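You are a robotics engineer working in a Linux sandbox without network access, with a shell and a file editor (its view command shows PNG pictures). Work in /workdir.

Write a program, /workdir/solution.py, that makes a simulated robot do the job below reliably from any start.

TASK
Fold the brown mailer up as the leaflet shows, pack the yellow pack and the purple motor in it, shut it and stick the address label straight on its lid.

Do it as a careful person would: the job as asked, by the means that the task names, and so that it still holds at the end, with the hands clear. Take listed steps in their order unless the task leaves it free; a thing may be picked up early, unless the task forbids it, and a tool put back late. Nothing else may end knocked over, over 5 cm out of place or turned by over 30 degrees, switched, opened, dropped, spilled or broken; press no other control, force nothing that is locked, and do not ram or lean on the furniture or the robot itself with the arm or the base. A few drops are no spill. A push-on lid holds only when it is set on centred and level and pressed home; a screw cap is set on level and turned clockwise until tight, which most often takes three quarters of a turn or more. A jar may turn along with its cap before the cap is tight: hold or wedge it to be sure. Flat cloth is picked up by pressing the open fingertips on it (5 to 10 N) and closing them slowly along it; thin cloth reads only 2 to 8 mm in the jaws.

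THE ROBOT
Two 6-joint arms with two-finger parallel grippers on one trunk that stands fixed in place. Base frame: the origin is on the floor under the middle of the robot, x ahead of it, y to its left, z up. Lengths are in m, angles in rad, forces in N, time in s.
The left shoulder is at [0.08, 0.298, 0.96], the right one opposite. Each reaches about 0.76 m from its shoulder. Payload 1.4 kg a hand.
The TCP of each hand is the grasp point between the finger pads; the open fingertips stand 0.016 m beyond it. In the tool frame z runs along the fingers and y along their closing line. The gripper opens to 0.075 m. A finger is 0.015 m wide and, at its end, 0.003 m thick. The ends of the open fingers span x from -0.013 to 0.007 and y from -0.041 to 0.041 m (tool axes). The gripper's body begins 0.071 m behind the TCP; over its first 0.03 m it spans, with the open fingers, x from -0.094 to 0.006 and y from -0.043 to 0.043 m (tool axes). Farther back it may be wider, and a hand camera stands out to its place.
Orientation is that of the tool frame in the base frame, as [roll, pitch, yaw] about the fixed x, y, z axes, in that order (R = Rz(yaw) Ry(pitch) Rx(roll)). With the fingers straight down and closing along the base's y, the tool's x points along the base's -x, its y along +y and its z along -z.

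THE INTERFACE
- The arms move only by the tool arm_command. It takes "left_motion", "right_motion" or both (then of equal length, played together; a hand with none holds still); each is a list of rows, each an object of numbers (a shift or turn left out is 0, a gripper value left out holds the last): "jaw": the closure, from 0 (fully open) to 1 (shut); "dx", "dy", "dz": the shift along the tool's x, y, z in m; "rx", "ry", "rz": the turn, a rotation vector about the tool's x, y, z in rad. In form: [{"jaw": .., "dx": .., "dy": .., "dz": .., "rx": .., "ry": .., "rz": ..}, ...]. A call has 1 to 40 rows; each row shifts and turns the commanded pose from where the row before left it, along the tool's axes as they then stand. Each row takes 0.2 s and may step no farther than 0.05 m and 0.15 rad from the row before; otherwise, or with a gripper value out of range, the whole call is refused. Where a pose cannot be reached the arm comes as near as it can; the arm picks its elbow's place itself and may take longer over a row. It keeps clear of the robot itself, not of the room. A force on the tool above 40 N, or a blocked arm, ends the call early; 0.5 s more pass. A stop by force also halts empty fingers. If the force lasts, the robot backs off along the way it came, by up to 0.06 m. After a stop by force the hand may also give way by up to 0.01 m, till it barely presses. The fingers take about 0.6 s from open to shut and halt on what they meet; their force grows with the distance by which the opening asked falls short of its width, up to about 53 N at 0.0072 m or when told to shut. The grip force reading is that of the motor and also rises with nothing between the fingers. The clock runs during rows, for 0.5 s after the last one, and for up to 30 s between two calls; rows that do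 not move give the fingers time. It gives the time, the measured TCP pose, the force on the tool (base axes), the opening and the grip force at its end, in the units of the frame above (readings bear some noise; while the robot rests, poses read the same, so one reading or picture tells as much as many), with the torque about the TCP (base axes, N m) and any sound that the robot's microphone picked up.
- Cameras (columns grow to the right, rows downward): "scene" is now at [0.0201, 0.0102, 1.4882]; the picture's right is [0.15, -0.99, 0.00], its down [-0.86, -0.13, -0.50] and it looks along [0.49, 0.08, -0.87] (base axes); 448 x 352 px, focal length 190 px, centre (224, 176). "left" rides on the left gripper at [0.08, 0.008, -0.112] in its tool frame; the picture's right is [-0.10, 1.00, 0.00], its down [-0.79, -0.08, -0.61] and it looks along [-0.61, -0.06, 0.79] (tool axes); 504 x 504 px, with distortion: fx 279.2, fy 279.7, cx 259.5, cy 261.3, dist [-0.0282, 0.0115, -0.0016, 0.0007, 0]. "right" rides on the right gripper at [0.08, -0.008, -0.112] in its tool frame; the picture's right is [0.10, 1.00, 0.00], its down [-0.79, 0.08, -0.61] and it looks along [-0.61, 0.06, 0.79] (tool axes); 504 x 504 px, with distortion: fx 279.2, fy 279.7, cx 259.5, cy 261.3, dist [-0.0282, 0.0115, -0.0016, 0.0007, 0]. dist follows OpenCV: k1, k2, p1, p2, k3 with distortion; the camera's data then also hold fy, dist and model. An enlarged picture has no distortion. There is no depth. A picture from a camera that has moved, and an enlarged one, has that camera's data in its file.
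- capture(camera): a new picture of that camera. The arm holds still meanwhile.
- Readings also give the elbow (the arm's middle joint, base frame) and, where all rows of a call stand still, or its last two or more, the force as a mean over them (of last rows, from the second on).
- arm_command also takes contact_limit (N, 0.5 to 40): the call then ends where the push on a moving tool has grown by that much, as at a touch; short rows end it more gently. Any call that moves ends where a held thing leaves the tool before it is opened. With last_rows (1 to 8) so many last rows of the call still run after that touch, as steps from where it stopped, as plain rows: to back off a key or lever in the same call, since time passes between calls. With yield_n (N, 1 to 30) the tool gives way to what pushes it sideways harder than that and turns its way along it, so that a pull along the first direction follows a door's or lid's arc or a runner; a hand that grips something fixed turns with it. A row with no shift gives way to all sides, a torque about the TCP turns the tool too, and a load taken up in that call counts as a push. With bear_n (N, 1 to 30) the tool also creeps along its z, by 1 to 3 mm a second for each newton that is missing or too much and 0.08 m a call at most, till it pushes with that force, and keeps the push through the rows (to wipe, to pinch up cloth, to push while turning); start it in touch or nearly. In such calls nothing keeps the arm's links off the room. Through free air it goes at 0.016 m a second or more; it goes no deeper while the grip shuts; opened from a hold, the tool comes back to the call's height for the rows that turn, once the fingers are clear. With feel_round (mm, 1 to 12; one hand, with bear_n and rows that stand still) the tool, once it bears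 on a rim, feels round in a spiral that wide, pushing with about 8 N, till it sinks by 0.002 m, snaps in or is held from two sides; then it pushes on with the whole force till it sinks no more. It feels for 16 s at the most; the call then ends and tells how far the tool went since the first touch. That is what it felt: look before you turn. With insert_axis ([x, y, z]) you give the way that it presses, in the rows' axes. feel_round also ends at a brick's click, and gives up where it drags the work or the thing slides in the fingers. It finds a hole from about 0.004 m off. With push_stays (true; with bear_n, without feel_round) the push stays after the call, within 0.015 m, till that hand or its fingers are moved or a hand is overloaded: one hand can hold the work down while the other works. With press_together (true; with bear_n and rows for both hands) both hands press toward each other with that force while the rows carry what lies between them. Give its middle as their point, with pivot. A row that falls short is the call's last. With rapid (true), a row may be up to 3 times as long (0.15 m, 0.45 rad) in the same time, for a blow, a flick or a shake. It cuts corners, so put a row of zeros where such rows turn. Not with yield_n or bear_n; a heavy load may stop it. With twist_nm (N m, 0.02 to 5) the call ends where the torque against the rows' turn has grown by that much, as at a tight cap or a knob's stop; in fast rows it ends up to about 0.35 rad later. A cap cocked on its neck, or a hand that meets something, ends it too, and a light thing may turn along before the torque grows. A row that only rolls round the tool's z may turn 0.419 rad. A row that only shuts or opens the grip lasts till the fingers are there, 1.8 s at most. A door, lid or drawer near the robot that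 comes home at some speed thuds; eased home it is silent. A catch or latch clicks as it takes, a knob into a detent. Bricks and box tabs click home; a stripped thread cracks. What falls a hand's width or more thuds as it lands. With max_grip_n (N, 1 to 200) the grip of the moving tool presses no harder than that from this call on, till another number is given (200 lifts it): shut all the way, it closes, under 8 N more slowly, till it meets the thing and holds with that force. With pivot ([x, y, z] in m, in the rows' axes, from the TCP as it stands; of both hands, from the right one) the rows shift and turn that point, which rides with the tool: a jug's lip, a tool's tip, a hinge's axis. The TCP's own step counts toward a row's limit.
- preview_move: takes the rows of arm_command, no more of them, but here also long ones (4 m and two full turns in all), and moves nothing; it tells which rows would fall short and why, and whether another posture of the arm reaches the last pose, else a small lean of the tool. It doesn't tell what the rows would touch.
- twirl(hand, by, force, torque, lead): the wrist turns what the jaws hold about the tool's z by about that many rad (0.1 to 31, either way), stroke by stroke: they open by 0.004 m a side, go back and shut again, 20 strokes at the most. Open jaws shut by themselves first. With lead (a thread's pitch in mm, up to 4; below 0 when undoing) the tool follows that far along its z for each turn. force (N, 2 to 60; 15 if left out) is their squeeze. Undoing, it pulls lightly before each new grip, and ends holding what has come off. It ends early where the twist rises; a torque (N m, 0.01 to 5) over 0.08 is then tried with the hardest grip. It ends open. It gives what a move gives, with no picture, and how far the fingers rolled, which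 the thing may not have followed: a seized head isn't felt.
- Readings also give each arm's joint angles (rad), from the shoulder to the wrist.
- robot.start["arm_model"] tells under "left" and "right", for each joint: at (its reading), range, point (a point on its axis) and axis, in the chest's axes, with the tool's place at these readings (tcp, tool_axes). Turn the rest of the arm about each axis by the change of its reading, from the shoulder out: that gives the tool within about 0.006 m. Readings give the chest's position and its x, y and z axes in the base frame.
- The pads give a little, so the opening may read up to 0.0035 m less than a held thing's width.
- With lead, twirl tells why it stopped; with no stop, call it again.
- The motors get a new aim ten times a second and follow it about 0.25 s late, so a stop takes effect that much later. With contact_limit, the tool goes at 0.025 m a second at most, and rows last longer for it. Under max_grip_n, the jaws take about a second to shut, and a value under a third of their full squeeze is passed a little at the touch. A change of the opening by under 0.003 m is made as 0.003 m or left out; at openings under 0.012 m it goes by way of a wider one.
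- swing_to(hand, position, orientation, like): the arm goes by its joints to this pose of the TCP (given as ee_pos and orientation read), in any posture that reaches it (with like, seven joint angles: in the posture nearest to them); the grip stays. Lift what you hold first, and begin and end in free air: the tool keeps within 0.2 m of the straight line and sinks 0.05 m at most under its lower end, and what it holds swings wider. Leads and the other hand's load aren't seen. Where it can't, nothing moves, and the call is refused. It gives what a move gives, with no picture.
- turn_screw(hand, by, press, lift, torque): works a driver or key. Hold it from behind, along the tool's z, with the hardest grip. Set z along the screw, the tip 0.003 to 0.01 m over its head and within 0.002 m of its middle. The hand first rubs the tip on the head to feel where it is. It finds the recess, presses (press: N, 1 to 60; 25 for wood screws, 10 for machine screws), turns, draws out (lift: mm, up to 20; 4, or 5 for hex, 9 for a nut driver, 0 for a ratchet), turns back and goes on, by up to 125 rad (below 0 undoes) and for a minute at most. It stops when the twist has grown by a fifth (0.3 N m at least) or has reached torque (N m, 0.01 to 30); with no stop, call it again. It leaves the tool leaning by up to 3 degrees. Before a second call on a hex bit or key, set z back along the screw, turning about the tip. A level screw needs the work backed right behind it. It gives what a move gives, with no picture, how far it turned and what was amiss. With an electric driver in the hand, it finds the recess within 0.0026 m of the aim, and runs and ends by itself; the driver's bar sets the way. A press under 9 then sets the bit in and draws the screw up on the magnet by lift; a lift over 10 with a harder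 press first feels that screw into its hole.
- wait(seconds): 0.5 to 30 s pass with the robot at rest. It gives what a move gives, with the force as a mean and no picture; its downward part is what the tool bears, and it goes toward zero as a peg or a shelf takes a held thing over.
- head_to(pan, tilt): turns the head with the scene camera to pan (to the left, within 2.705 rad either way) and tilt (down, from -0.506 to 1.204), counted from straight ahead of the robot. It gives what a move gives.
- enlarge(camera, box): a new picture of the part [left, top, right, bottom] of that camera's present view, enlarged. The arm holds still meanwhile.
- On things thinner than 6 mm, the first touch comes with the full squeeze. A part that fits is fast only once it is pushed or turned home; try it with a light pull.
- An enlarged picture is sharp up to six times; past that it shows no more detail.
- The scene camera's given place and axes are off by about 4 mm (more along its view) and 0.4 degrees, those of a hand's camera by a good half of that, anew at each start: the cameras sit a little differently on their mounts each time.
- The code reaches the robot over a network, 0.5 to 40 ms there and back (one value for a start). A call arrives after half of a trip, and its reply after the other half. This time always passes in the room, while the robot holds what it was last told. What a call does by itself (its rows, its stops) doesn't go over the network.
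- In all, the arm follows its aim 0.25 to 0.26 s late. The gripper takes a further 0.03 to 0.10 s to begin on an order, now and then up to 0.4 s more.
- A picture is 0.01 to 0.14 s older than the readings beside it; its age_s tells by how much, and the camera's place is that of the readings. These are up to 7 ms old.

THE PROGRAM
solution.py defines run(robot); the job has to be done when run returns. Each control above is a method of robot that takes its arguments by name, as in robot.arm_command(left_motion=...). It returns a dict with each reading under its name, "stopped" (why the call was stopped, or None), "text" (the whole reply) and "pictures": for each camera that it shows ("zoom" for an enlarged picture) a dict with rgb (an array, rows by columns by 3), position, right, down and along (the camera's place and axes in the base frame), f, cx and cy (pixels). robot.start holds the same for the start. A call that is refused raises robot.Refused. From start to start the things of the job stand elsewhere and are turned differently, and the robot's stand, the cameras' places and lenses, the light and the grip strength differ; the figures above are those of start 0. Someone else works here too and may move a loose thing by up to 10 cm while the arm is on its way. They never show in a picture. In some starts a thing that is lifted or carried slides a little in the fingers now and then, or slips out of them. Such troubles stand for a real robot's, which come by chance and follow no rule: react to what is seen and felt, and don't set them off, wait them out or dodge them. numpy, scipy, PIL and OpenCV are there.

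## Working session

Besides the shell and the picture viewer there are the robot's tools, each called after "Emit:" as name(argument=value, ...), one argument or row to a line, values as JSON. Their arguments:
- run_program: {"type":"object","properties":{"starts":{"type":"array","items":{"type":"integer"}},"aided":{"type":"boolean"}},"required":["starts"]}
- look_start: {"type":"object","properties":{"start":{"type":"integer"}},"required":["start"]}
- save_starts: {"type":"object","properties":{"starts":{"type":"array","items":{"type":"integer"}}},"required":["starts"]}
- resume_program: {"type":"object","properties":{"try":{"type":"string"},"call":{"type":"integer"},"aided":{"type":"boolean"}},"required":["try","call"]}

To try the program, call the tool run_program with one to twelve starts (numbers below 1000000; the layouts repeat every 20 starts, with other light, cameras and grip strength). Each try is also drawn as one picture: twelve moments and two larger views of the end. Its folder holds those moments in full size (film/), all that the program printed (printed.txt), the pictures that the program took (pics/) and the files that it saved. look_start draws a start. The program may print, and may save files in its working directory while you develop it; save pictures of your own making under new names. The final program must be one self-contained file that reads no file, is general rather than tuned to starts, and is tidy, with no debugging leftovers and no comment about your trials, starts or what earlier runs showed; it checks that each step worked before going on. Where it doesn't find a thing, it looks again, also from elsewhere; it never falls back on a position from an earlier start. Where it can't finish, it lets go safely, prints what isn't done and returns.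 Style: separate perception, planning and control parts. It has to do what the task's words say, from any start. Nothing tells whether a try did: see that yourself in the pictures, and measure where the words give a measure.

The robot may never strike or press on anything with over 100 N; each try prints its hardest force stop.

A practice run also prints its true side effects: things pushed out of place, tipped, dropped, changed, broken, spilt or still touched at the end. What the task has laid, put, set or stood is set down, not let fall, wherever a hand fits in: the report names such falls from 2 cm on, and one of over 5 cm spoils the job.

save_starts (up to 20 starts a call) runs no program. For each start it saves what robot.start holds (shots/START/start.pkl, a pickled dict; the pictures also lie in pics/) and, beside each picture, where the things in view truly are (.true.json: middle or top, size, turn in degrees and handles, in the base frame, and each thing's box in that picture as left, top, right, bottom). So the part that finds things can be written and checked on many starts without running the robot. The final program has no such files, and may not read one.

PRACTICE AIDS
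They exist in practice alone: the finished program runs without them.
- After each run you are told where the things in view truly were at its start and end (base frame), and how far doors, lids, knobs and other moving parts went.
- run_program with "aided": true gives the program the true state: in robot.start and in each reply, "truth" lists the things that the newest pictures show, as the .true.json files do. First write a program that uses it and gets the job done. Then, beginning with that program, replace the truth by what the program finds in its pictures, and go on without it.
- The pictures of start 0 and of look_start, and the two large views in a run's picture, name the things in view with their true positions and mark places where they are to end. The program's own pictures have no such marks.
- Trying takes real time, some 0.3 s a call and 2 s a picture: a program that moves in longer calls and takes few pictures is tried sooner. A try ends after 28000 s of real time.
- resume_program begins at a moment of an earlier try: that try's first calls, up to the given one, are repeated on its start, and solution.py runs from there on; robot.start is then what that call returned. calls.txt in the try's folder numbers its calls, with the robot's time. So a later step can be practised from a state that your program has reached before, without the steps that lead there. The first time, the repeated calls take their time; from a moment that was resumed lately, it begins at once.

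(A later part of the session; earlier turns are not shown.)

```bash
cd /workdir && cat src/d_see.py
```

```text
# ======================================================================================
# Perception: pictures
# ======================================================================================
class View:
    """A picture, the pose of its camera, and maps of what its pixels look like."""

    def __init__(self, picture):
        turn = np.column_stack([picture[axis] for axis in ("right", "down", "along")])
        self.T = pose(picture["position"], Rotation.from_matrix(turn).as_matrix())
        self.focal = np.array([picture["f"], picture.get("fy", picture["f"])])
        self.centre, self.distortion = np.array([picture["cx"], picture["cy"]]) - 0.5, picture.get("dist")
        self.rgb = cv2.GaussianBlur(picture["rgb"].astype(np.float32), (0, 0), 0.6)
        self.size = np.array(self.rgb.shape[1::-1])
        r, g, b = cv2.split(self.rgb)
        self.light = np.log(cv2.morphologyEx(r, cv2.MORPH_OPEN, np.ones((3, 3))) + 15)
        self.yellow = (b < 0.42 * r - 8) & (g > 0.55 * r)
        self.purple = (b > 1.3 * g + 8) & (r > 1.1 * g)
        self.white = (np.minimum(r, b) > 0.8 * self.rgb.max(-1)) & (g > 1.35 * np.median(g))
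        self.card = np.clip(8 * (2 * r - g - b) / (r + g + b + 30), -1, 1) * ~(self.yellow | self.purple)   # -1 on the board

    def pixels(self, P):
        P = apply(inv(self.T), P)
        x, y = np.moveaxis(P[..., :2] / np.maximum(P[..., 2:], 0.01), -1, 0)
        if self.distortion is not None:
            k1, k2, p1, p2, _ = self.distortion
            r = np.minimum(x * x + y * y, 4)
            gain = 1 + k1 * r + k2 * r * r + 2 * (p1 * y + p2 * x)
            x, y = x * gain + p2 * r, y * gain + p1 * r
        return np.stack([x, y], -1) * self.focal + self.centre

    def shows(self, pixels, margin=3):
        return ((pixels > margin) & (pixels < self.size - 1 - margin)).all(-1)

    def on_level(self, pixels, z):
        """Where the rays of these pixels meet a level plane."""
        ray = turned(self.T[:3, :3], vec(*np.moveaxis((pixels - self.centre) / self.focal, -1, 0), 1))
        return self.T[:3, 3] + ray * (z - self.T[2, 3]) / ray[..., 2:]


def paint(shape, polygons):
    """An image in which convex polygons are filled with their numbers, from one on."""
    image = np.zeros(shape, np.uint8)
    for number, corners in enumerate(polygons, 1):
        cv2.fillConvexPoly(image, cv2.convexHull(np.int32(corners * 8)), number, cv2.LINE_8, 3)
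    return image


def sample(image, pixels):
    flat = np.float32(pixels).reshape(-1, pixels.shape[-2], 2)
    return cv2.remap(image, flat, None, cv2.INTER_LINEAR, borderMode=cv2.BORDER_REPLICATE).reshape(pixels.shape[:-1])


# ======================================================================================
# Perception: the mailer's pose and fold angles
# ======================================================================================
FOLDS = list(HINGES)[1:]


def edge_samples(gap=0.008):
    """Points along the panels' edges: their panel, place and outward way, and whether the card is cut or creased there."""
    found = []
    for k, name in enumerate(HINGES):
        outline = OUTLINES[name]
        for a, b in zip(outline, np.roll(outline, -1, 0)):
            count, out = int(np.linalg.norm(b - a) / gap), unit([b[1] - a[1], a[0] - b[0]])
            for p in a + np.outer((np.arange(count) + 0.5) / max(count, 1), b - a):
                cut = all(beyond(OUTLINES[other], p) > 0.001 for other in HINGES if other != name)
                found.append((k, [*p, 0], [*out * np.sign(out @ (p - outline.mean(0))), 0], cut))
    return map(np.array, zip(*found))


EDGE_PANEL, EDGE_POINT, EDGE_OUT, EDGE_CUT = edge_samples()
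PANEL_CORNERS = {name: np.c_[outline, np.zeros(len(outline))] for name, outline in OUTLINES.items()}


class Outline:
    """How a view would show the mailer, for a stack of poses and of fold angles."""

    def __init__(self, view, box, angles):
        self.view, poses = view, {"base": box}
        for name, angle in zip(FOLDS, angles.T):
            poses[name] = poses[HINGES[name][0]] @ fold(name, angle)
        self.poses = list(poses.values())

    def _carried(self, shift):
        P = EDGE_POINT + shift
        return np.concatenate([apply(T, P[EDGE_PANEL == k]) for k, T in enumerate(self.poses)], 1)

    def trace(self):
        """Of each edge point: its pixel, the outward way there, half the width of the card's rim, and whether it shows."""
        view, P = self.view, self._carried(0)
        self.middle = view.pixels(P)
        along, out, up = (view.pixels(self._carried(shift * CARD / 2)) - self.middle for shift in (np.cross(Z, EDGE_OUT), EDGE_OUT, Z))
        across = along[..., ::-1] * (1, -1) / (np.linalg.norm(along, axis=-1, keepdims=True) + 1e-9)
        self.out = across * np.sign(dot(across, out))[..., None]
        self.length, self.shown = np.linalg.norm(along, axis=-1) * 0.016 / CARD, view.shows(self.middle)
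        near = np.zeros(P.shape[:2])
        for k, (name, T) in enumerate(zip(HINGES, self.poses)):
            into = inv(T)
            eye, Q = apply(into, view.T[:3, 3])[:, None], apply(into, P)
            near[:, EDGE_PANEL == k] = np.sign(eye[..., 2])
            behind = np.nonzero((Q[..., 2] * np.sign(eye[..., 2]) < -0.001) & self.shown)
            eye, Q = eye[behind[0], 0], Q[behind]
            self.shown[behind] = beyond(OUTLINES[name], Q + (eye - Q) * Q[:, 2:] / (Q - eye)[:, 2:]) > 0.001
        self.face = near * dot(up, self.out)
        return self

    def evidence(self, offset=0.0):
        """How much the picture looks like the card's edge at an offset from each point: against the board, and at all."""
        def fall(image, at, span):
            ends = [sample(image, self.middle + (offset + at + step)[..., None] * self.out) for step in (-span, span)]
            return ends[0] - ends[1], np.minimum(ends[0], -ends[1])

        view, rim = self.view, np.abs(self.face)
        on_board = np.clip(2 * fall(view.card, rim, 3)[1], 0, 1) * np.maximum(fall(view.card, rim, 1.2)[0], 0) / 2
        down, up = fall(view.light, self.face, 1.2)[0], -fall(view.light, rim, 1.2)[0]
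        step = np.maximum(np.maximum(down, 0) + np.maximum(up, 0) - 0.04, 0)
        return on_board * self.shown, step / (step + 0.2) * self.shown

    def covered(self):
        """For each candidate: the card that it covers, less the board, and how well its panels part light from shade."""
        view, found = self.view, []
        corners = [apply(T, PANEL_CORNERS[name]) for name, T in zip(HINGES, self.poses)]
        depth = np.array([np.linalg.norm(P.mean(1) - view.T[:3, 3], axis=1) for P in corners]).T
        card, light = (cv2.resize(image, None, fx=0.5, fy=0.5, interpolation=cv2.INTER_AREA) for image in (view.card, view.light))
        on_card = np.flatnonzero(card > 0.5)
        light = light.take(on_card) - light.take(on_card).mean()
        for polygons, order in zip(zip(*[view.pixels(P) / 2 - 0.25 for P in corners]), np.argsort(-depth)):
            drawn = paint(card.shape, [polygons[k] for k in order])
            panel = drawn.take(on_card)
            found.append(cv2.mean(card, drawn)[0] * cv2.countNonZero(drawn) + 0.5 * (np.bincount(panel, light) ** 2 / (np.bincount(panel) + 20)).sum())
        return 4 * np.array(found)

    def score(self):
        """Adds the edges that each candidate meets; those that fall on one another count as one."""
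        on_board, at_all = self.trace().evidence()
        weight, crowd = self.length * self.shown * np.where(EDGE_CUT, 1, 0.3), []
        for cells, w in zip(np.int32(np.clip(self.middle, 0, self.view.size - 1) / 2), weight):
            image = np.zeros(self.view.size // 2, np.float32)
            np.add.at(image, tuple(cells.T), w.astype(np.float32))
            crowd.append(cv2.GaussianBlur(image, (7, 7), 1.5)[tuple(cells.T)] * 1.8)
        return self.covered() + 4 * dot(weight / np.maximum(crowd, 1), 0.5 * on_board + at_all - 0.35 * EDGE_CUT)


def fit_edges(view, placed, spread, reaches):
    """Values, each about as small as its spread, at which the edges of the placed mailer meet those in the picture.

    Also gives how far, in pixels, each edge point that shows against the board is left off."""
    x, steps = np.zeros(len(spread)), np.vstack([0 * spread, np.diag(spread * 1e-3)])
    for reach in reaches:
        outline, offsets = Outline(view, *placed(x[None])).trace(), np.arange(-reach, reach + 0.1, 0.5)[:, None]
        on_board, at_all = outline.evidence(offsets)
        strength = on_board + 0.5 * at_all * EDGE_CUT * (reach < 6)
        peak = np.clip((strength * np.exp(-0.7 * (offsets / reach) ** 2)).argmax(0), 1, len(offsets) - 2)
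        every = np.arange(len(peak))
        a, b, c = (strength[peak + k, every] for k in (-1, 0, 1))
        off = offsets[peak, 0] + 0.25 * (c - a) / (2 * b - a - c + 1e-6) * (b >= np.maximum(a, c))
        trust = np.where((b > 0.2) & (b >= np.maximum(a, c)), b * b, 0)
        moved = view.pixels(Outline(view, *placed(x + steps))._carried(0))
        slope, change = dot(moved[1:] - moved[0], outline.out).T * 1e3, np.zeros(len(x))
        for scale in (1, 0.5, 0.25, 0.25):
            weight = trust / (1 + ((off - slope @ change) / (scale * reach)) ** 2) / (0.6 * reach) ** 2
            change = np.linalg.solve(slope.T * weight @ slope + np.eye(len(x)), slope.T * weight @ off - x / spread)
        x = x + change * spread
    return x, np.where((on_board[peak, every] > 0.3) & (trust > 0), off - slope @ change, np.nan)


# The mailer's state: the place of its back crease (x, y), its yaw, how far its base is tipped, and its fold angles.
STATE = ["x", "y", "yaw", "tip"] + FOLDS
SIDE_PARTS = ("outer", "top", "inner")
SIDE_SHAPES = [(0, 0, 0), (25, 0, 5), (45, 10, 10), (48, 35, 20), (51, 52, 62), (70, 60, 70), (90, 70, 108), (90, 90, 90)]


def state_of(scene):
    tip = np.degrees(np.arcsin(-scene.box[2, 1]))
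    return np.r_[apply(scene.box, BACK_CREASE)[:2], np.degrees(yaw_of(scene.box)), tip, [scene.angles[name] for name in FOLDS]]


def mailer_at(states, floor):
    x, y, yaw, tip = states.T[:4]
    return pose(vec(x, y, floor), rot(vec(0, 0, rad(yaw))) @ rot(vec(-rad(tip), 0, 0))) @ pose(-BACK_CREASE), states[:, 4:]


def mailer_mask(view, scene, names=HINGES):
    return paint(view.card.shape, [view.pixels(apply(scene.panel(name), PANEL_CORNERS[name])) for name in names]) > 0


def centred(view, scene, turns):
    """The state of the mailer, turned by the best of these angles, with its middle on that of the card in the picture."""
    def middle(image):
        return view.on_level(np.argwhere(image[::3, ::3])[:, ::-1] * 3, scene.floor)[:, :2].mean(0)

    if (view.card > 0.8).sum() < 1000:
        raise Trouble("the mailer is not in sight")
    states = state_of(scene) + np.outer(turns, np.eye(len(STATE))[2])
    for _ in range(2):
        poses = Outline(view, *mailer_at(states, scene.floor)).poses
        shapes = zip(*[view.pixels(apply(T, PANEL_CORNERS[name])) for name, T in zip(HINGES, poses)])
        states[:, :2] += middle(view.card > 0.8) - np.array([middle(paint(view.card.shape, shape)) for shape in shapes])
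    return states[np.argmax(Outline(view, *mailer_at(states, scene.floor)).covered())]


def fit_blank(view, placed, spread, reach):
    """As fit_edges for the flat blank, which has to show well."""
    x, off = fit_edges(view, lambda x: (placed(x), np.zeros((len(x), len(FOLDS)))), spread, np.r_[np.geomspace(reach, 2, 7).round(), 2])
    if np.isfinite(off).sum() < 45 or np.nanmedian(np.abs(off)) > 0.4:
        raise Trouble("the flat mailer does not show well")
    return x


def follow_mailer(view, scene, doubt):
    """The scene as the picture shows it. The doubt tells, for each part of the state, how far off it may well be."""
    expected, doubt = state_of(scene), np.array([doubt[name] for name in STATE])
    loose = [name for name, d in zip(STATE, doubt) if d > 2]

    def merit(states, score=Outline.score):
        return score(Outline(view, *mailer_at(states, scene.floor))) - 150 * np.log1p(((states - expected) / doubt) ** 2).sum(1)

    def best(state, names, values, score=Outline.score):
        states = np.tile(state, (len(values) + 1, 1))
        states[1:, [STATE.index(name) for name in names]] = np.reshape(values, (len(values), -1))
        return states[np.argmax(merit(states, score))]

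    def placed(state, size):
        for k in 2 * (0, 1, 2):
            state = best(state, [STATE[k]], state[k] + np.arange(-7, 8) * size * (0.02, 0.02, 7)[k], Outline.covered)
        return state

    def folded(state):
        if "tip" in loose:
            state = best(state, ("tip", "back"), [(tip, back) for back in range(0, 61, 3) for tip in (0, back)])
        for name in sorted(set(loose) & set(FOLDS), key=STATE.index):
            if "outer" in name:
                state = best(state, [part + name[-1] for part in SIDE_PARTS], SIDE_SHAPES)
            near = state[STATE.index(name)] + np.arange(-20, 21, 4)
            state = best(state, [name], near if name[:-1] in SIDE_PARTS else np.arange(-20, 125, 3 if name in ("back", "lid") else 5))
        return state

    def refined(state, reaches=(5, 3, 2)):
        spread = np.minimum(doubt, np.r_[0.005, 0.005, 3, 3, [4] * len(FOLDS)])
        return state + fit_edges(view, lambda x: mailer_at(state + x, scene.floor), spread, reaches)[0]

    found = [refined(state) for state in (expected, placed(expected, 0.2), placed(centred(view, scene, np.arange(-40, 41, 10)), 0.2))]
    state = found[np.argmax(merit(np.array(found)))]
    for _ in range(2):
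        state = folded(state)
        found += [refined(state), refined(placed(state, 0.15))]
        state = found[-2 + np.argmax(merit(np.array(found[-2:])))]
    box, angles = mailer_at(refined(found[np.argmax(merit(np.array(found)))], (3, 2))[None], scene.floor)
    return scene.but(box[0], **dict(zip(FOLDS, angles[0])))


# ======================================================================================
# Perception: the board, the goods and the label
# ======================================================================================
def block(low, high):
    return np.array(np.meshgrid(*zip(low, high))).reshape(3, -1).T


SIZES = {"pack": np.array([0.056, 0.04, 0.026]), "motor": np.array([0.072, 0.066, 0.036]), "feeder": np.array([0.12, 0.142, 0.076])}
MOTOR_BODY = np.array([(0.023 * cos(a) - 0.013, 0.023 * sin(a), z) for a in range(0, 360, 20) for z in (-0.018, 0.002)])
MOTOR_PLUG = block((0.01, -0.013, -0.012), (0.028, 0.013, 0))
LABEL = block((-0.03, -0.04, 0), (0.03, 0.04, 0))
LABEL_ON_FEEDER = pose([0, -0.031, 0.037])
FEEDER_BODY = block((-0.06, -0.016, -0.075), (0.06, 0.102, 0))


def blobs(mask, least):
    """The pixels of each patch of a mask that is large enough, the largest first."""
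    _, numbers, stats, _ = cv2.connectedComponentsWithStats(np.uint8(mask))
    return [np.argwhere(numbers == k)[:, ::-1] for k in np.argsort(-stats[:, 4]) if k and stats[k, 4] >= least]


def closed(mask, size):
    return cv2.morphologyEx(np.uint8(mask), cv2.MORPH_CLOSE, cv2.getStructuringElement(cv2.MORPH_ELLIPSE, (int(size) | 1,) * 2)) > 0


def find_board(view, z):
    """The corners of the green board, or None."""
    green = (view.card < -0.8) & (view.rgb[..., 1] > 1.04 * view.rgb[..., 2])
    found = blobs(cv2.morphologyEx(np.uint8(green), cv2.MORPH_OPEN, np.ones((5, 5))), 2000)
    if not found:
        return None
    P = view.on_level(np.vstack([pixels for pixels in found if len(pixels) > 0.2 * len(found[0])]), z)
    return np.c_[cv2.boxPoints(cv2.minAreaRect(np.float32(P[:, :2]))), [z] * 4]


def fit_shape(view, parts, middle, yaws):
    """The level pose at which the parts of a thing, each corners and a map of the pixels that speak for them, fit best,
    and how well (up to 1). The search starts with the first part at this middle."""
    def poses(values):
        return pose(vec(*values.T[:2], middle[2]), rot(vec(0, 0, rad(values[:, 2])))) @ pose(-parts[0][0].mean(0))

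    def tally(T):
        masks = [(paint(image.shape, [view.pixels(apply(T, corners))]), image) for corners, image in parts]
        return np.sum([np.array([cv2.mean(image, mask)[0], 1]) * cv2.countNonZero(mask) for mask, image in masks], 0)

    def best(values):
        score = np.array([tally(T)[0] for T in poses(values)])
        return values[np.argmax(score)]

    found = best(np.array([(*middle[:2], yaw) for yaw in yaws]))
    for step in np.vstack([np.diag([0.002, 0.002, 5]) * size for size in (1, 0.5, 0.25, 0.15)]):
        found = best(found + np.outer([0, -1, 1, -2, 2, -3, 3], step))
    T = poses(found[None])[0]
    score, area = tally(T)
    return T, score / max(area, 1)


def find_item(view, name, floor, hidden=False):
    """The pose of the pack or the motor, which stands at this height, or None."""
    colour = view.yellow if name == "pack" else view.purple
    per_metre = view.focal[0] / (view.T[2, 3] - floor)
    found = blobs(closed(colour, 0.01 * per_metre), (0.012 * per_metre) ** 2)
    if not found:
        return None
    against = np.float32(np.abs(view.card) > 0.7) * np.logical_not(hidden)
    if name == "pack":
        parts = [(block(-SIZES[name] / 2, SIZES[name] / 2), np.where(closed(colour, 0.01 * per_metre), 1, -against))]
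    else:
        body = paint(colour.shape, found[:1]) > 0
        parts = [(MOTOR_BODY, np.where(body, 1, -against)), (MOTOR_PLUG, np.where(view.white & ~body, 1, -against))]
    middle = (found[0].min(0) + found[0].max(0)) / 2
    T, fit = fit_shape(view, parts, view.on_level(middle, floor + SIZES[name][2] / 2 + parts[0][0][:, 2].mean()), range(0, 360, 10))
    return T if fit > 0.3 else None


def find_label(view, z, over, on_feeder=True):
    """The pose of the label, which lies at this height over an area, or None."""
    per_metre = view.focal[0] / (view.T[2, 3] - z)
    white = closed(view.white, 0.012 * per_metre)
    parts = [(LABEL, np.float32(2 * white - 1))]
    if on_feeder:
        parts.append((FEEDER_BODY, np.float32(np.where(view.rgb[..., 1] > 1.04 * view.rgb[..., 2], -0.3, 0.3) * ~white)))
    middles = [view.on_level(pixels.mean(0), z) for pixels in blobs(white, (0.035 * per_metre) ** 2)]
    found = [fit_shape(view, parts, middle, range(0, 360, 15)) for middle in middles if beyond(over[:, :2], middle) < 0.02]
    T, fit = max(found, key=lambda pair: pair[1], default=(None, 0))
    return T if fit > 0.2 else None
```

```bash
cd /workdir && cat src/e_clear.py src/f_plan.py src/g_moves.py
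```

```text
# ======================================================================================
# Planning: room for the arms
# ======================================================================================
TIP = np.array([0, 0, 0.016])
FULL_OPENING, FINGER_END, FINGER_LENGTH, FINGER_SPREAD, FINGER_WEDGE = 0.075, 0.003, 0.087, 0.8, 0.30
# Balls that cover the wrist and the forearm: how far along the link from the knuckle, how far off it, radius.
WRIST_BALLS = np.array([(0.076, -0.004, 0.032), (0.069, 0.077, 0.03), (0.04, 0.045, 0.028)])
FOREARM_BALLS = np.array([(-0.005, 0, 0.046), (0.04, 0.012, 0.037), (0.088, 0.028, 0.052), (0.14, 0.03, 0.046),
                          (0.19, 0.02, 0.048), (0.243, 0.019, 0.072)])
BALL_RADIUS = np.r_[WRIST_BALLS[:, 2], FOREARM_BALLS[:, 2]]
TRUNK_FRONT, TRUNK_TOP = 0.17, 0.865
BEHIND_BOARD = 0.05        # the leaflet stands this far behind the board
PLENTY, WANTED_ROOM = 0.03, 0.02


def hand_room(P, opening, tips_may_touch=True):
    """Room between points (in the tool frame) and the hand."""
    P = P.astype(np.float32)
    x, y, s = P[..., 0], np.abs(P[..., 1]), 0.016 - P[..., 2]
    across = y - np.float32(opening / 2)
    finger = np.maximum(np.maximum(np.maximum(-s, s - FINGER_LENGTH), x - 0.007),
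                        np.maximum((-0.01 - FINGER_SPREAD * s - x) * 0.73,
                                   np.maximum((across - FINGER_END - FINGER_WEDGE * s) * 0.96, -across)))
    if tips_may_touch:
        finger += np.clip(0.014 - 0.3 * s, 0, 0.014) * (1 + np.maximum(finger, 0) / 0.004)
    body = np.maximum(np.maximum(np.abs(x + 0.044) - 0.05, y - 0.044), np.abs(s - 0.102) - 0.015)
    housing = np.maximum(np.hypot(x + 0.044, y) - 0.032, np.abs(s - 0.16) - 0.05)
    camera = np.sqrt((x - 0.082) ** 2 + y * y + (s - 0.132) ** 2) - 0.026
    stalk = np.maximum(np.hypot(y, s - 0.136) - 0.012, np.abs(x - 0.03) - 0.05)
    return np.minimum(np.minimum(finger, body), np.minimum(np.minimum(housing, camera), stalk))


def finger_corners(opening, s):
    """The outer corners of both fingers, s behind their ends."""
    return [(0.007 - k * (0.017 + FINGER_SPREAD * s), sign * (opening / 2 + FINGER_END + FINGER_WEDGE * s), 0.016 - s)
            for k in (0, 1) for sign in (-1, 1)]


def hand_parts(opening):
    """The corners of each finger and of the hand's body."""
    fingers = np.array(finger_corners(opening, 0) + finger_corners(opening, FINGER_LENGTH))
    fingers = np.vstack([fingers, np.clip(fingers, (-1, -opening / 2 - 1e-6, -1), (1, opening / 2 + 1e-6, 1))])
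    return fingers[fingers[:, 1] < 0], fingers[fingers[:, 1] > 0], block((-0.094, -0.048, -0.13), (0.006, 0.048, -0.071))


def hand_points(opening):
    """Points on the surface of a hand, in the tool frame."""
    P = [p for s in (0, 0.02, 0.04, 0.06, 0.08) for p in finger_corners(opening, s)]
    P += [(x, y, z) for x in (-0.094, -0.044, 0.006) for y in (-0.044, 0, 0.044) for z in (-0.071, -0.101)]
    P += [(0.032 * cos(a) - 0.044, 0.032 * sin(a), z) for a in range(0, 360, 60) for z in (-0.13, -0.17)]
    P += [(0.082 + 0.017 * a, 0.02 * b, -0.116 + 0.017 * c) for a in (-1, 1) for b in (-1, 1) for c in (-1, 1)]
    return np.array(P + [(0.02, 0, -0.12), (0.05, 0, -0.12)])


class Limb:
    """An arm and its hand at a stack of joint angles: where it truly is, or where the robot takes it to be.

    The load is a block in the tool frame."""

    def __init__(self, arm, q, opening, truly=True, load=None):
        self.q, self.opening, self.load = q, opening, load
        foot = arm.foot if truly else np.eye(4)
        T, P, A = arm.chain(q + arm.offset * truly)
        self.T = foot @ T
        elbow, knuckle, wrist, across = P[:, 2], P[:, 3], P[:, 4], A[:, 1]
        ahead, back = (wrist - knuckle) / WRIST, (elbow - knuckle) / FOREARM
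        self.balls = apply(foot, knuckle[:, None] + np.hstack([
            WRIST_BALLS[:, :2] @ np.stack([ahead, np.cross(ahead, across)], 1),
            FOREARM_BALLS[:, :2] @ np.stack([back, np.cross(across, back)], 1)]))
        self.points = apply(self.T, hand_points(opening))

    def room_to_points(self, P, tips_may_touch=True):
        if not len(P):
            return np.full(len(self.q), PLENTY)
        balls = self.balls
        apart = dot(balls, balls)[..., None] - 2 * balls @ P.T + dot(P, P)
        room = np.minimum(hand_room(apply(inv(self.T), P), self.opening, tips_may_touch).min(-1),
                          (np.sqrt(np.abs(apart.min(-1))) - BALL_RADIUS).min(-1))
        return np.minimum(room, block_room(self.T @ self.load[0], self.load[1], P)) if self.load else room

    def room_to_floor(self, z):
        tips = np.clip(0.02 - 0.4 * (TIP[2] - hand_points(self.opening)[:, 2]), 0, 1)
        low = np.minimum((self.points[..., 2] + tips).min(-1), (self.balls[..., 2] - BALL_RADIUS).min(-1))
        return (np.minimum(low, apply(self.T, block_points(*self.load, 1))[..., 2].min(-1)) if self.load else low) - z

    def room_to_trunk(self):
        away = lambda P: np.hypot(np.maximum(P[..., 0] - TRUNK_FRONT, 0), np.maximum(P[..., 2] - TRUNK_TOP, 0))
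        return np.minimum(away(self.points).min(-1), (away(self.balls) - BALL_RADIUS)[:, :5].min(-1))

    def room_to_limb(self, other):
        apart = self.balls[:, :, None] - other.balls[:, None]
        room = [(np.sqrt(dot(apart, apart)) - BALL_RADIUS - BALL_RADIUS[:, None]).min((1, 2))]
        for a, b in ((self, other), (other, self)):
            into = inv(a.T)
            room += [hand_room(apply(into, b.points), a.opening, False).min(-1) + 0.004,
                     (hand_room(apply(into, b.balls), a.opening, False) - BALL_RADIUS).min(-1)]
        return np.min(room, 0) - 0.002

    def pierces(self, panel, outline):
        """Whether a finger goes through the panel that lies at this pose."""
        into = inv(panel) @ self.T
        a, b = (apply(into, finger_corners(self.opening, s)) for s in (0.012, FINGER_LENGTH))
        share = a[..., 2] / (a[..., 2] - b[..., 2] + 1e-12)
        return ((share > 0) & (share < 1) & (beyond(outline, a + share[..., None] * (b - a)) < -0.002)).any(-1)


def block_points(T, size, gap=0.016):
    """Points on the sides and the top of a block whose middle is at pose T."""
    grid = np.stack(np.meshgrid(*[np.linspace(-0.5, 0.5, int(s / gap) + 2) for s in size]), -1).reshape(-1, 3)
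    return apply(T, grid[(np.abs(grid[:, :2]).max(1) > 0.499) | (grid[:, 2] > 0.499)] * size)


def block_room(T, size, P):
    return (np.abs(apply(inv(T), P)) - size / 2).max(-1).min(-1)


class Scene:
    """What is known of the workplace: the mailer's pose and fold angles, and the blocks around it."""

    def __init__(self, box, angles, blocks, floor, board=None):
        self.box, self.blocks, self.floor, self.board = box, dict(blocks), floor, board
        self.angles = {**dict.fromkeys(HINGES, 0.0), **angles}

    def but(self, box=None, **angles):
        return Scene(self.box if box is None else box, {**self.angles, **angles}, self.blocks, self.floor, self.board)

    def laid_flat(self):
        """The scene once the base, if it stands tipped about its back crease, is pressed down."""
        level = pose(np.r_[apply(self.box, BACK_CREASE)[:2], self.floor], rot(Z * yaw_of(self.box)))
        return self.but(level @ pose(-BACK_CREASE))

    def panel(self, name):
        return self.box @ panel_pose(name, self.angles)

    def gap(self):
        """Room between the mailer and the blocks."""
        P = np.vstack([apply(self.panel(name), P) for name, P in PANEL_POINTS.items()])
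        return min(block_room(*block, P) for block in self.blocks.values())

    def placed(self, name, T):
        """The scene with a block at another pose, or without it."""
        blocks = {**self.blocks, name: (T, SIZES[name])}
        return Scene(self.box, self.angles, {k: block for k, block in blocks.items() if block[0] is not None}, self.floor, self.board)

    def room(self, limb, touched=(), tips_may_touch=True):
        """Room of a limb to all but the other arm; the fingers may lie against the touched things."""
        room = np.minimum(limb.room_to_floor(self.floor), limb.room_to_trunk())
        if self.board is not None:
            room = np.minimum(room, self.board[:, 0].max() + BEHIND_BOARD - limb.points[..., 0].max(-1))
        near, apart = [np.zeros((0, 3))], [np.zeros((0, 3))]
        for name, P in PANEL_POINTS.items():
            panel = self.panel(name)
            P = apply(panel, P)
            P = P[P[:, 2] > self.floor + 0.004]
            (near if name in touched else apart).append(P)
            if len(P) and name not in touched:
                room = np.where(limb.pierces(panel, OUTLINES[name]), np.minimum(room, -0.005), room)
        apart += [block_points(*block) for name, block in self.blocks.items() if name not in touched]
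        room = np.minimum(room, limb.room_to_points(np.vstack(apart), tips_may_touch))
        return np.minimum(room, limb.room_to_points(np.vstack(near)) + 0.012)


# ======================================================================================
# Planning: hand poses for a piece of work, and routes between them
# ======================================================================================
class Way:
    """A place for a point of the tool, the tool's axes, the jaws' opening and the push, in the base frame."""

    def __init__(self, T, opening=0.0, point=TIP, force=(0, 0, 0)):
        self.T, self.opening, self.point, self.force = T, opening, np.asarray(point, float), np.asarray(force, float)
        self.room = PLENTY

    def pushing(self, force):
        return Way(self.T, self.opening, self.point, force)

    def opened(self, opening):
        return Way(self.T, opening, self.point, self.force)

    def moved(self, shift):
        return Way(shifted(self.T, shift), self.opening, self.point)

    def backed(self, distance):
        return self.moved(-distance * self.T[..., :3, 2])


def way(frame, place, R, opening=0.0, point=TIP, force=(0, 0, 0)):
    """A Way that is given in another frame."""
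    return Way(frame @ pose(np.asarray(place) - turned(R, point), R), opening, point, turned(frame[..., :3, :3], force))


class Stage:
    """One moment of a piece of work: the scene then, the hands' ways and what their fingers touch.

    The hands come here in rows of `step`, or by a `free` route, maybe with a load. With a pause (s) they rest here,
    with `settle` the working hand makes good what it lags, and `check` tells whether all is well."""

    def __init__(self, scene, ways, touched, step=0.02, free=False, load=None, pause=None, settle=False, check=None, grip=None,
                 weighed=True):
        self.scene, self.ways, self.touched, self.step, self.free, self.load = scene, ways, touched, step, free, load
        self.pause, self.settle, self.check, self.grip, self.weighed = pause, settle, check, grip, weighed


class Script:
    """The stages of a piece of work for a working and a holding hand; what is not given anew stays as it is."""

    def __init__(self, hand, scene, touched=(), held=()):
        self.hand, self.scene, self.ways, self.stages = hand, scene, {}, []
        self.touched = {hand: touched, other_than(hand): held}

    def add(self, work=None, hold=None, scene=None, **manner):
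        given = {self.hand: work, other_than(self.hand): hold}
        self.ways = {**self.ways, **{hand: w for hand, w in given.items() if w}}
        self.scene = scene or self.scene
        self.stages.append(Stage(self.scene, self.ways, self.touched, **manner))

    def via(self, *given, **manner):
        """A stage that lies so near to others that its room need not be looked at."""
        self.add(*given, weighed=False, **manner)

    def or_else(self, **angles):
        """The last stage has to leave room at these angles, too."""
        self.stages.append(Stage(self.scene.but(**angles), self.ways, self.touched, step=None))


def leeway(arms, stages, cost, limit=np.inf):
    """For each candidate: the least room (m) that the arms have in these stages, and its cost with that of the
    tight places added. Candidates whose cost passes the limit are given up."""
    count, joints, stages = len(cost), {}, [stage for stage in stages if stage.weighed]
    least, cost = np.full(count, PLENTY), cost.copy()

    def weigh(which, room):
        least[which] = np.minimum(least[which], room)
        cost[which] += np.maximum(WANTED_ROOM - room, 0) ** 3 / WANTED_ROOM ** 2

    for stage in stages:
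        for hand, w in stage.ways.items():
            if w not in joints:
                arm = arms[hand]
                q = np.broadcast_to(arm.solve(inv(arm.foot) @ w.T) - arm.offset, (count, 6))
                joints[w] = [q, q + arm.lead(q, w.force, w.point) if w.force.any() else q]
                weigh(slice(None), np.minimum(w.room, 0.004 + 0.08 * np.min([arm.slack(q) for q in joints[w]], 0)))
    cost[np.argsort(cost)[300:]] += 1
    limit = min(limit, 1.0)
    for stage in stages:
        alive = np.flatnonzero(cost <= limit)
        if not len(alive):
            break
        limbs = {hand: [Limb(arms[hand], q[alive], w.opening, truly) for q, truly in zip(joints[w], (True, False))]
                 for hand, w in stage.ways.items()}
        for hand, (true, aimed) in limbs.items():
            weigh(alive, np.minimum(stage.scene.room(true, stage.touched[hand]), aimed.room_to_trunk()))
        if len(limbs) == 2:
            weigh(alive, np.min([a.room_to_limb(b) for a, b in zip(limbs["left"], limbs["right"])], 0))
    return least, np.where(cost <= limit, cost, cost + 1)


def choose(arms, script_of, ranges, dislike=None, seed=0, rounds=16, count=160, kept=16):
    """Breeds values in these ranges at which the script leaves the arms room: gives them, that room and the cost."""
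    rng = np.random.default_rng(seed)
    low, high = np.array(list(ranges.values()), float).T
    values = rng.uniform(low, high, (1200, len(low)))
    best = np.zeros((0, len(low) + 2))
    for turn in range(rounds):
        given = dict(zip(ranges, values.T))
        least, cost = leeway(arms, script_of(**given).stages, np.zeros(len(values)) + (dislike(**given) if dislike else 0),
                             best[-1, -1] if turn else np.inf)
        best = np.vstack([best, np.c_[values, least, cost]])
        best = best[np.argsort(best[:, -1])[:kept]]
        a, b, c = best[rng.integers(kept, size=(3, count)), :-2]
        step = rng.normal(size=a.shape) * (high - low) * 10 ** rng.uniform(-1.7, -0.5, (count, 1))
        values = a + (b - c) * rng.uniform(-0.4, 0.6, (count, 1)).clip(0) + step * (rng.uniform(size=a.shape) < 0.35)
        values = np.clip(values, low, high)
    return dict(zip(ranges, best[0])), best[0, -2], best[0, -1]


JOINT_REACH = np.array([0.45, 0.45, 0.4, 0.3, 0.22, 0.15])     # m of hand travel per rad, roughly


def joint_line(a, b, step=0.025):
    return np.linspace(a, b, int(np.linalg.norm((b - a) * JOINT_REACH) / step) + 2)


def route(arm, scene, start, goal, opening, other, load=None):
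    """Joint angles that lead from start to goal clear of the scene and the other limb, or None."""
    def room(q):
        limb = Limb(arm, q, opening, load=load)
        least = np.minimum(scene.room(limb, tips_may_touch=False), limb.room_to_limb(other))
        return np.minimum(least, limb.points[..., 2].min(-1) - scene.floor)

    ends = room(np.array([start, goal]))

    def free(q, spare=0.0):
        wanted = 0.02
        for end, there in zip((start, goal), ends):
            wanted = np.minimum(wanted, there - 0.002 + 0.12 * np.linalg.norm((q - end) * JOINT_REACH, axis=1))
        return room(q) >= wanted + spare

    def joined(a, b):
        return free(joint_line(a, b)).all()

    if joined(start, goal):
        return [goal]
    rng, nodes, known = np.random.default_rng(0), np.array([start, goal]), {}
    for spread in (0.04, 0.07, 0.11, 0.16):
        vias = start + rng.uniform(-0.2, 1.2, (400, 1)).clip(0, 1) * (goal - start)
        T = arm.chain(vias)[0]
        back, up = rng.uniform(-1, 2, (2, 400, 1)).clip(0) * spread
        vias = arm.solve(shifted(T, up * Z - back * T[:, :3, 2])) + rng.normal(size=(400, 6)) * rng.uniform(size=(400, 1)) * spread / JOINT_REACH
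        vias = vias[arm.slack(vias) > 0.05]
        nodes = np.vstack([nodes, vias[free(vias, 0.006)] if len(vias) else vias])
        length = cdist(nodes * JOINT_REACH, nodes * JOINT_REACH)
        graph = np.where(length <= np.sort(length, 1)[:, [min(12, len(nodes) - 1)]], length, 0)
        for _ in range(40):
            for edge in [edge for edge, fine in known.items() if not fine]:
                graph[edge] = graph[edge[::-1]] = 0
            before, path = dijkstra(graph, False, 1, True)[1], [0]
            while path[-1] not in (1, -9999):
                path.append(before[path[-1]])
            if path[-1] != 1:
                break
            edges = list(zip(path, path[1:]))
            known.update({edge: joined(*nodes[list(edge)]) for edge in edges if edge not in known})
            if all(known[edge] for edge in edges):
                kept = [0]
                while kept[-1] < len(path) - 1:
                    kept.append(next(k for k in range(len(path) - 1, 0, -1)
                                     if k == kept[-1] + 1 or joined(nodes[path[kept[-1]]], nodes[path[k]])))
                return [nodes[path[k]] for k in kept[1:]]
    return None


def viewpoints(arm, scene, other, view, camera, count=7):
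    """Joint angles, as unlike each other as can be, from which a hand's camera (at this pose on the tool) sees the blank."""
    rng, middle = np.random.default_rng(0), apply(scene.box, BACK_CREASE)
    home = np.degrees(np.arctan2(*(arm.base - middle)[1::-1]))
    T = pose(middle + rng.uniform((-0.2, -0.2, 0.08), (0.12, 0.2, 0.17), (5000, 3)),
             aim(*rng.uniform((0, 0, home - 130), (360, 60, home + 130), (5000, 3)).T))
    T = T[arm.slack(arm.solve(T)) > 0.2]
    pixels = view.pixels(apply(view.T @ inv(T @ camera) @ scene.box, EDGE_POINT[EDGE_CUT]))
    seen = (view.shows(pixels, 25) & (sample(np.float32(view.hidden), pixels) < 0.5)).mean(1)
    q = arm.solve(T[np.argsort(-seen)[:max((seen > 0.55).sum(), 60)]])
    limb = Limb(arm, q, 0)
    q = q[np.minimum(scene.room(limb, tips_may_touch=False), limb.room_to_limb(other) - 0.02) > 0.029]
    chosen = [0]
    for _ in range(count - 1):
        chosen.append(np.argmax(cdist(q, q[chosen]).min(1)))
    for k in range(1, count):
        chosen[k:] = sorted(chosen[k:], key=lambda later: np.linalg.norm(q[later] - q[chosen[k - 1]]))
    return q[chosen]


# ======================================================================================
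# Planning: the ways of the fingertips, in the frame of the mailer
# ======================================================================================
TIP_HALF_WIDTH = 0.007
SET_SHARE = 0.56           # of the angle at which a crease is held for some seconds, it keeps this share
SHUT_FINGERS = np.array([p for s in np.arange(0, 0.081, 0.005) for p in finger_corners(0, s)]) - TIP
LID_AND_WINGS = both_halves([(0.126, 0.11), (0.126, 0.28)])
FRONT_AND_EARS = both_halves([(0.127, -0.1165), (0.127, -0.05)])

# Of each item: where it is gripped, its widths there, the quarter turns between grips, the squeeze, points that the
# fingers keep off, the turn after which it looks the same, and its place in the mailer (u, v, yaw) with the play in yaw.
ITEMS = {"pack": dict(grip=(0, 0, 0.004), widths=np.array([0.04, 0.056]), every=1, squeeze=9, spared=[(0, 0, -0.1)],
                        alike=180, seat=(0.02, 0.004, 90), turns=(0, 0)),
         "motor": dict(grip=(0.019, 0, -0.007), widths=np.array([0.026, 0.026]), every=2, squeeze=30, alike=0,
                        spared=[(0.006, y, z) for y in (-0.014, 0.014) for z in (-0.01, 0.002)] + [(-0.026, 0, 0.018)],
                        seat=(-0.021, 0.004, 0), turns=(-22, 22))}
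LABEL_SEAT = pose([0.008, 0.001, 0.0665])


def tip_reach(R, direction, opening=0.0):
    """How far the fingertips stand out from their middle in a direction."""
    return TIP_HALF_WIDTH * np.abs(dot(R[..., 0], direction)) + (opening / 2 + FINGER_END) * np.abs(dot(R[..., 1], direction))


def pad(R, opening, direction):
    """The end of the pad that faces in this direction."""
    return vec(0, -np.sign(dot(R[..., 1], direction)) * opening / 2, TIP[2])


def straddling(box, u, v, heading, tilt, opening=0.06):
    """Both fingertips set on the flat card, apart, so that it can neither slide nor turn."""
    R = aim(heading, tilt, heading + 180)
    return way(box, vec(u, v, CARD / 2 + tip_reach(R, Z)), R, opening)


def scooping(box, hinge, outward, length, angle, R, opening, squeeze=0.0, lift=0.0, depth=0.0):
    """A pad against the free edge of a panel that has risen by this angle; it is carried by friction."""
    along, normal = cos(angle) * outward + sin(angle) * Z, cos(angle) * Z - sin(angle) * outward
    point = pad(R, opening, -outward) - vec(0, 0, depth)
    height = tip_reach(R, Z) - CARD / 2
    return way(box, hinge + length * along + height[..., None] * Z, R, opening, point, lift * normal - squeeze * along)


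def sweeping(frame, outline, u, v, R, push=0.0, parts=()):
    """Shut fingers with the axes R (base frame) against the outer face of a panel that lies at this frame.

    Of the parts of the panel, they should touch the first and stay off the others."""
    R = frame[:3, :3].T @ R
    P = vec(u, v, 0)[..., None, :] + SHUT_FINGERS @ np.swapaxes(R, -1, -2)
    reach = [(P[..., 2] - np.maximum(beyond(part, P), 0)).max(-1) for part in (outline, *parts)]
    w = way(frame, vec(u, v, -reach[0] - CARD / 2), R, force=vec(0, 0, push))
    w.room = 0.009 + 1.5 * (reach[1] - np.max(reach[2:], 0)) if parts else PLENTY
    return w


def rectangle(u0, u1, v0, v1):
    return np.array([(u0, v0), (u1, v0), (u1, v1), (u0, v1)])


def with_one_finger(shut, opening, direction):
    """The way of shut fingers, made by the one of the open fingers that lies toward this direction."""
    point = pad(shut.T[..., :3, :3], opening, -direction)
    return Way(shut.T @ pose(TIP - point), opening, point, shut.force)


def pinching(frame, place, heading, flip, opening=0.0):
    """The jaws round a panel that lies at this frame, the fingers pointing along `heading` in its plane."""
    z = vec(cos(heading), sin(heading), 0)
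    y = (np.sign(flip) + 0 * heading)[..., None] * Z
    return way(frame, place, np.stack([np.cross(y, z), y, z], -1), opening)


def leaning(across, lean):
    """Tool axes with the jaws closing along u: the tips swung toward +u by `across`, and toward +v by `lean`."""
    return rot(vec(0, -rad(across), 0)) @ aim(90, lean, -90)


def between(first, last, share):
    return [a + share * (b - a) for a, b in zip(first, last)]
```

```bash
cd /workdir && cat src/h_ctrl.py src/j_job.py
```

```text
# ======================================================================================
# Control: moving the hands
# ======================================================================================
class Hands:
    """Turns ways into the robot's rows, allowing for the arms' errors and softness."""

    def __init__(self, robot, arms):
        self.robot, self.arms, self.reading = robot, arms, robot.start
        self.commanded, self.way, self.bias, self.sounds = {}, {}, {}, []
        for hand in HANDS:
            self.take_as_it_stands(hand, Way(self.pose(hand), self.opening(hand)))

    def call(self, control, **arguments):
        reply = getattr(self.robot, control)(**arguments)
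        if "left_ee_pos" in reply:
            self.reading = reply
        return reply

    def joints(self, hand):
        return np.array(self.reading[hand + "_joint angles"])[JOINTS]

    def opening(self, hand):
        return float(self.reading[hand + "_opening"])

    def pose(self, hand):
        arm, q, w = self.arms[hand], self.joints(hand), self.way.get(hand)
        return arm.true_pose(q - JOINT_FLEX * arm.torques(q, w.force, w.point) if w else q)

    def limb(self, hand):
        return Limb(self.arms[hand], self.joints(hand)[None], self.opening(hand))

    def miss(self, hand):
        """From where the tool's working point should be to where it is."""
        w = self.way[hand]
        return apply(self.pose(hand), w.point) - apply(w.T, w.point)

    def pose_as_read(self, hand):
        return pose(self.reading[hand + "_ee_pos"], Rotation.from_euler("xyz", self.reading[hand + "_orientation"]).as_matrix())

    def take_as_it_stands(self, hand, way):
        self.commanded[hand], self.way[hand], self.bias[hand] = self.pose_as_read(hand), way, np.zeros(3)

    def _row(self, hand, q, opening):
        step = inv(self.commanded[hand]) @ self.arms[hand].chain(q)[0]
        step = np.r_[step[:3, 3], rotvec(step[:3, :3])]
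        step *= min(1, 0.049 / (np.linalg.norm(step[:3]) + 1e-9), 0.148 / (np.linalg.norm(step[3:]) + 1e-9))
        self.commanded[hand] = self.commanded[hand] @ twist(step)
        return dict(zip(("dx", "dy", "dz", "rx", "ry", "rz"), step.tolist()),
                    jaw=float(np.clip(1 - opening / FULL_OPENING, 0, 1)))

    def _play(self, aims, carrying=False, **options):
        """Plays each hand's aims, which are joint angles and an opening. Card that slides between the fingers makes
        the robot stop as for a lost load; unless something is carried, the rest is played on."""
        count, done = max(map(len, aims.values())), 0
        for _ in range(count // 40 + 5):
            reply = self.call("arm_command", **options, **{
                hand + "_motion": [self._row(hand, *own[min(k, len(own) - 1)]) for k in range(done, min(done + 40, count))]
                for hand, own in aims.items()})
            self.sounds += re.findall(r"click|thud", reply["text"])
            stop = reply["stopped"] or "out of reach" in reply["text"] and "a pose is out of reach"
            if stop:
                for hand in aims:
                    self.take_as_it_stands(hand, self.way[hand])
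                if carrying or "left the tool" not in stop:
                    break
                done, count = done + max(int(re.search(r"row (\d+)", reply["text"])[1]) - 1, 0), count + 1
            else:
                done += 40
                if done >= count:
                    return
        self.way.update({hand: Way(self.pose(hand), self.way[hand].opening) for hand in aims})
        raise Trouble(stop)

    def follow(self, legs, **options):
        """Takes the hands through legs, each a way for every hand that moves and the length of a row."""
        aims, last = {hand: [] for ways, _ in legs for hand in ways}, dict(self.way)
        for ways, step in legs:
            count = max(self._rows_needed(last[hand], w, step) for hand, w in ways.items())
            for hand in aims:
                arm, a, b = self.arms[hand], last[hand], ways.get(hand, last[hand])
                for share in np.arange(1, count + 1) / count:
                    q = arm.joints_for(shifted(blend(a.T, b.T, share, b.point), self.bias[hand]))
                    q = q + (1 - share) * arm.lead(q, a.force, a.point) + share * arm.lead(q, b.force, b.point)
                    if arm.slack(q) < -0.05:
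                        raise Trouble(f"the {hand} hand cannot reach")
                    aims[hand].append((q, a.opening + share * (b.opening - a.opening)))
                last[hand] = b
        self.way = last
        self._play(aims, **options)

    def go(self, hand, *ways, step=0.02, **options):
        self.follow([({hand: w}, step) for w in ways], **options)

    def wait(self, seconds):
        self.call("wait", seconds=seconds)

    @staticmethod
    def _rows_needed(a, b, step):
        return int(np.ceil(max(0.5, np.linalg.norm(apply(a.T, b.point) - apply(b.T, b.point)) / step,
                               np.linalg.norm(a.T[:3, 3] - b.T[:3, 3]) / 0.035, np.linalg.norm(a.force - b.force) / 3,
                               np.linalg.norm(rotvec(a.T[:3, :3].T @ b.T[:3, :3])) / 0.12,
                               abs(a.opening - b.opening) / 0.02) - 1e-6))

    def settle(self, hand, within=0.001):
        """In free air: aims past the way by what the joints' friction leaves."""
        for _ in range(3):
            miss = self.miss(hand)
            if np.linalg.norm(miss) < within or np.linalg.norm(self.bias[hand]) > 0.008:
                return
            self.bias[hand] = self.bias[hand] - np.clip(miss, -0.004, 0.004)
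            self.go(hand, self.way[hand])

    def _joint_path(self, hand, goal, scene, other, load):
        """Joint angles, a row apart, that take a hand to a way through free air."""
        arm = self.arms[hand]
        q, there = arm.solve(self.commanded[hand]), arm.joints_for(goal.T)
        vias = route(arm, scene, q, there, goal.opening, other, load) if arm.slack(there) > -0.04 else None
        if vias is None:
            return None
        path = []
        for via in vias:
            T = arm.chain(np.linspace(q, via, 100))[0]
            steps = inv(T[:-1]) @ T[1:]
            rows = np.r_[0, np.cumsum(np.maximum(np.linalg.norm(steps[:, :3, 3], axis=1) / 0.047,
                                                 Rotation.from_matrix(steps[:, :3, :3]).magnitude() / 0.143))]
            shares = np.interp(np.linspace(0, rows[-1], int(rows[-1]) + 2), rows, np.linspace(0, 1, 100))[1:]
            path += [q + share * (via - q) for share in shares]
            q = via
        return np.array(path + [there])

    def travel(self, goals, scene, load=None):
        """Takes hands to their ways through free air: together where they keep apart, else one by one."""
        for order in (list(goals), list(goals)[::-1]):
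            limbs, paths = {hand: self.limb(hand) for hand in HANDS}, {}
            for hand in order:
                paths[hand] = self._joint_path(hand, goals[hand], scene, limbs[other_than(hand)], load)
                if paths[hand] is None:
                    break
                limbs[hand] = Limb(self.arms[hand], paths[hand][-1:], goals[hand].opening)
            else:
                break
        else:
            raise Trouble("no free route for the " + " and ".join(goals) + " hand")
        delay = 0
        while len(order) == 2 and delay < len(paths[order[0]]):
            time = np.arange(max(len(paths[order[0]]), len(paths[order[1]]) + delay))
            a, b = (Limb(self.arms[hand], paths[hand][np.clip(time - late, 0, len(paths[hand]) - 1)], FULL_OPENING)
                    for hand, late in zip(order, (0, delay)))
            room = a.room_to_limb(b)
            if room.min() >= min(0.03, room[0] - 0.002, room[-1] - 0.002):
                break
            delay += 3
        aims = {hand: [(self.arms[hand].solve(self.commanded[hand]), self.way[hand].opening)] * late
                + [(q, goals[hand].opening) for q in paths[hand]] for hand, late in zip(order, (0, delay))}
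        for hand in goals:
            self.way[hand], self.bias[hand] = goals[hand], np.zeros(3)
        self._play(aims, carrying=load is not None)


# ======================================================================================
# Control: taking pictures
# ======================================================================================
class Eyes:
    """Takes pictures and gives them the true poses of their cameras."""

    def __init__(self, hands):
        self.hands, self.mount, self.board = hands, np.eye(4), None
        self.whole = View(hands.robot.start["pictures"]["scene"])

    def turn_head(self, pan, tilt):
        self.hands.call("head_to", pan=pan, tilt=tilt)
        self.whole = View(self.hands.call("capture", camera="scene")["pictures"]["scene"])

    def zoom(self, P, margin):
        """An enlarged picture from the head that shows these points with a margin (m) round them."""
        size, pixels = self.whole.size, self.whole.pixels(np.vstack([P + margin * (X + Y), P - margin * (X + Y)]))
        half = np.clip((np.ptp(pixels, axis=0) / size).max(), 1 / 8, 1) * size / 2
        middle = np.clip((pixels.min(0) + pixels.max(0)) / 2, half, size - half)
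        box = np.r_[middle - half, middle + half].round().astype(int).tolist()
        view = View(self.hands.call("enlarge", camera="scene", box=box)["pictures"]["zoom"])
        view.T = view.T @ self.mount
        return self._masked(view)

    def from_hand(self, hand):
        """A picture from a hand's camera, and that camera's pose on the tool as it is given."""
        view = View(self.hands.call("capture", camera=hand)["pictures"][hand])
        camera = inv(self.hands.pose_as_read(hand)) @ view.T
        view.T = self.hands.pose(hand) @ self.hands.arms[hand].mount @ camera
        return self._masked(view), camera

    def _masked(self, view):
        """The table has the colour of card, so only what shows against the board counts; nor do the hands."""
        parts = [apply(self.hands.pose(hand), part) for hand in HANDS for part in hand_parts(self.hands.opening(hand))]
        ahead = [view.pixels(P) for P in parts if apply(inv(view.T), P)[:, 2].min() > 0.02]
        view.hidden = cv2.dilate(paint(view.card.shape, ahead), np.ones((9, 9))) > 0
        view.card *= ~view.hidden
        if self.board is not None:
            rim = np.linspace(self.board, np.roll(self.board, 1, 0), 30).reshape(-1, 3)
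            view.card *= paint(view.card.shape, [view.pixels(rim)])
        return view


# ======================================================================================
# The job as a whole
# ======================================================================================
BENCH_HEIGHT = 0.75        # only a first guess: the size of the blank in the picture gives the true one
WITHIN_REACH = block((0.17, -0.55, BENCH_HEIGHT), (0.85, 0.62, BENCH_HEIGHT))


class Job(Steps):
    def __init__(self, robot):
        self.arms = {hand: Arm(robot.start, hand) for hand in HANDS}
        self.hands = Hands(robot, self.arms)
        self.eyes = Eyes(self.hands)
        self.scene = Scene(pose([0.4, 0, BENCH_HEIGHT]), {}, {}, BENCH_HEIGHT)
        self.attempt, self.clicked = 0, set()

    def aside(self, hand):
        return Way(pose([0.27, 0.52 if hand == "left" else -0.48, BENCH_HEIGHT + 0.21], DOWN))

    def survey(self):
        """Finds the board and the flat blank, which also shows how the head's camera is tilted."""
        self.eyes.board = None
        self.eyes.board = find_board(self.eyes.zoom(WITHIN_REACH, 0), BENCH_HEIGHT)
        if self.eyes.board is None:
            raise Trouble("the board is not in sight")
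        overview = self.eyes.zoom(self.eyes.board, 0.03)
        box = mailer_at(centred(overview, self.scene, np.arange(0, 360, 6))[None], BENCH_HEIGHT)[0][0]
        view = self.eyes.zoom(apply(box, EDGE_POINT), 0.04)
        box = box @ twist(fit_blank(view, lambda x: box @ twist(x), np.array([0.015, 0.015, 0.01, 0.015, 0.015, 0.06]), 24))
        floor = box[2, 3]
        level = pose(box[:3, 3], rot(Z * yaw_of(box)))
        self.eyes.mount = self.eyes.mount @ inv(view.T) @ level @ inv(box) @ view.T
        overview.T = level @ inv(box) @ overview.T
        self.eyes.board = find_board(overview, floor)
        self.scene = Scene(level, {}, {}, floor, self.eyes.board)
        for name in SIZES:
            self.find(name, overview)

    def find(self, name, view):
        floor = self.scene.floor - CARD / 2
        if name == "feeder":
            T = find_label(view, floor - FEEDER_BODY[:, 2].min(), self.scene.board)
            T = T if T is None else T @ inv(LABEL_ON_FEEDER)
        else:
            T = find_item(view, name, floor, view.hidden)
        if T is not None:
            self.scene = self.scene.placed(name, T)
        return T is not None

    def calibrate(self, hand):
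        """Shows the blank to a hand's camera from several postures, to learn where that hand truly is."""
        arm, joints, seen = self.arms[hand], [], []
        view, camera = self.eyes.from_hand(hand)
        for q in viewpoints(arm, self.scene, self.hands.limb(other_than(hand)), view, camera, self.views):
            self.hands.travel({hand: Way(arm.chain(q)[0])}, self.scene)
            self.hands.wait(0.5)
            view, camera = self.eyes.from_hand(hand)
            tool = view.T @ inv(camera)
            try:
                x = fit_blank(view, lambda x: tool @ inv(twist(x)) @ inv(tool) @ self.scene.box, np.repeat([0.02, 0.07], 3), 16 if len(seen) > 1 else 48)
            except Trouble:
                continue
            joints.append(arm.solve(self.hands.pose_as_read(hand)))
            seen.append(tool @ twist(x))
            self.misfit = arm.calibrate(joints, seen)
        self.hands.travel({hand: self.aside(hand)}, self.scene)
    views = 7
```

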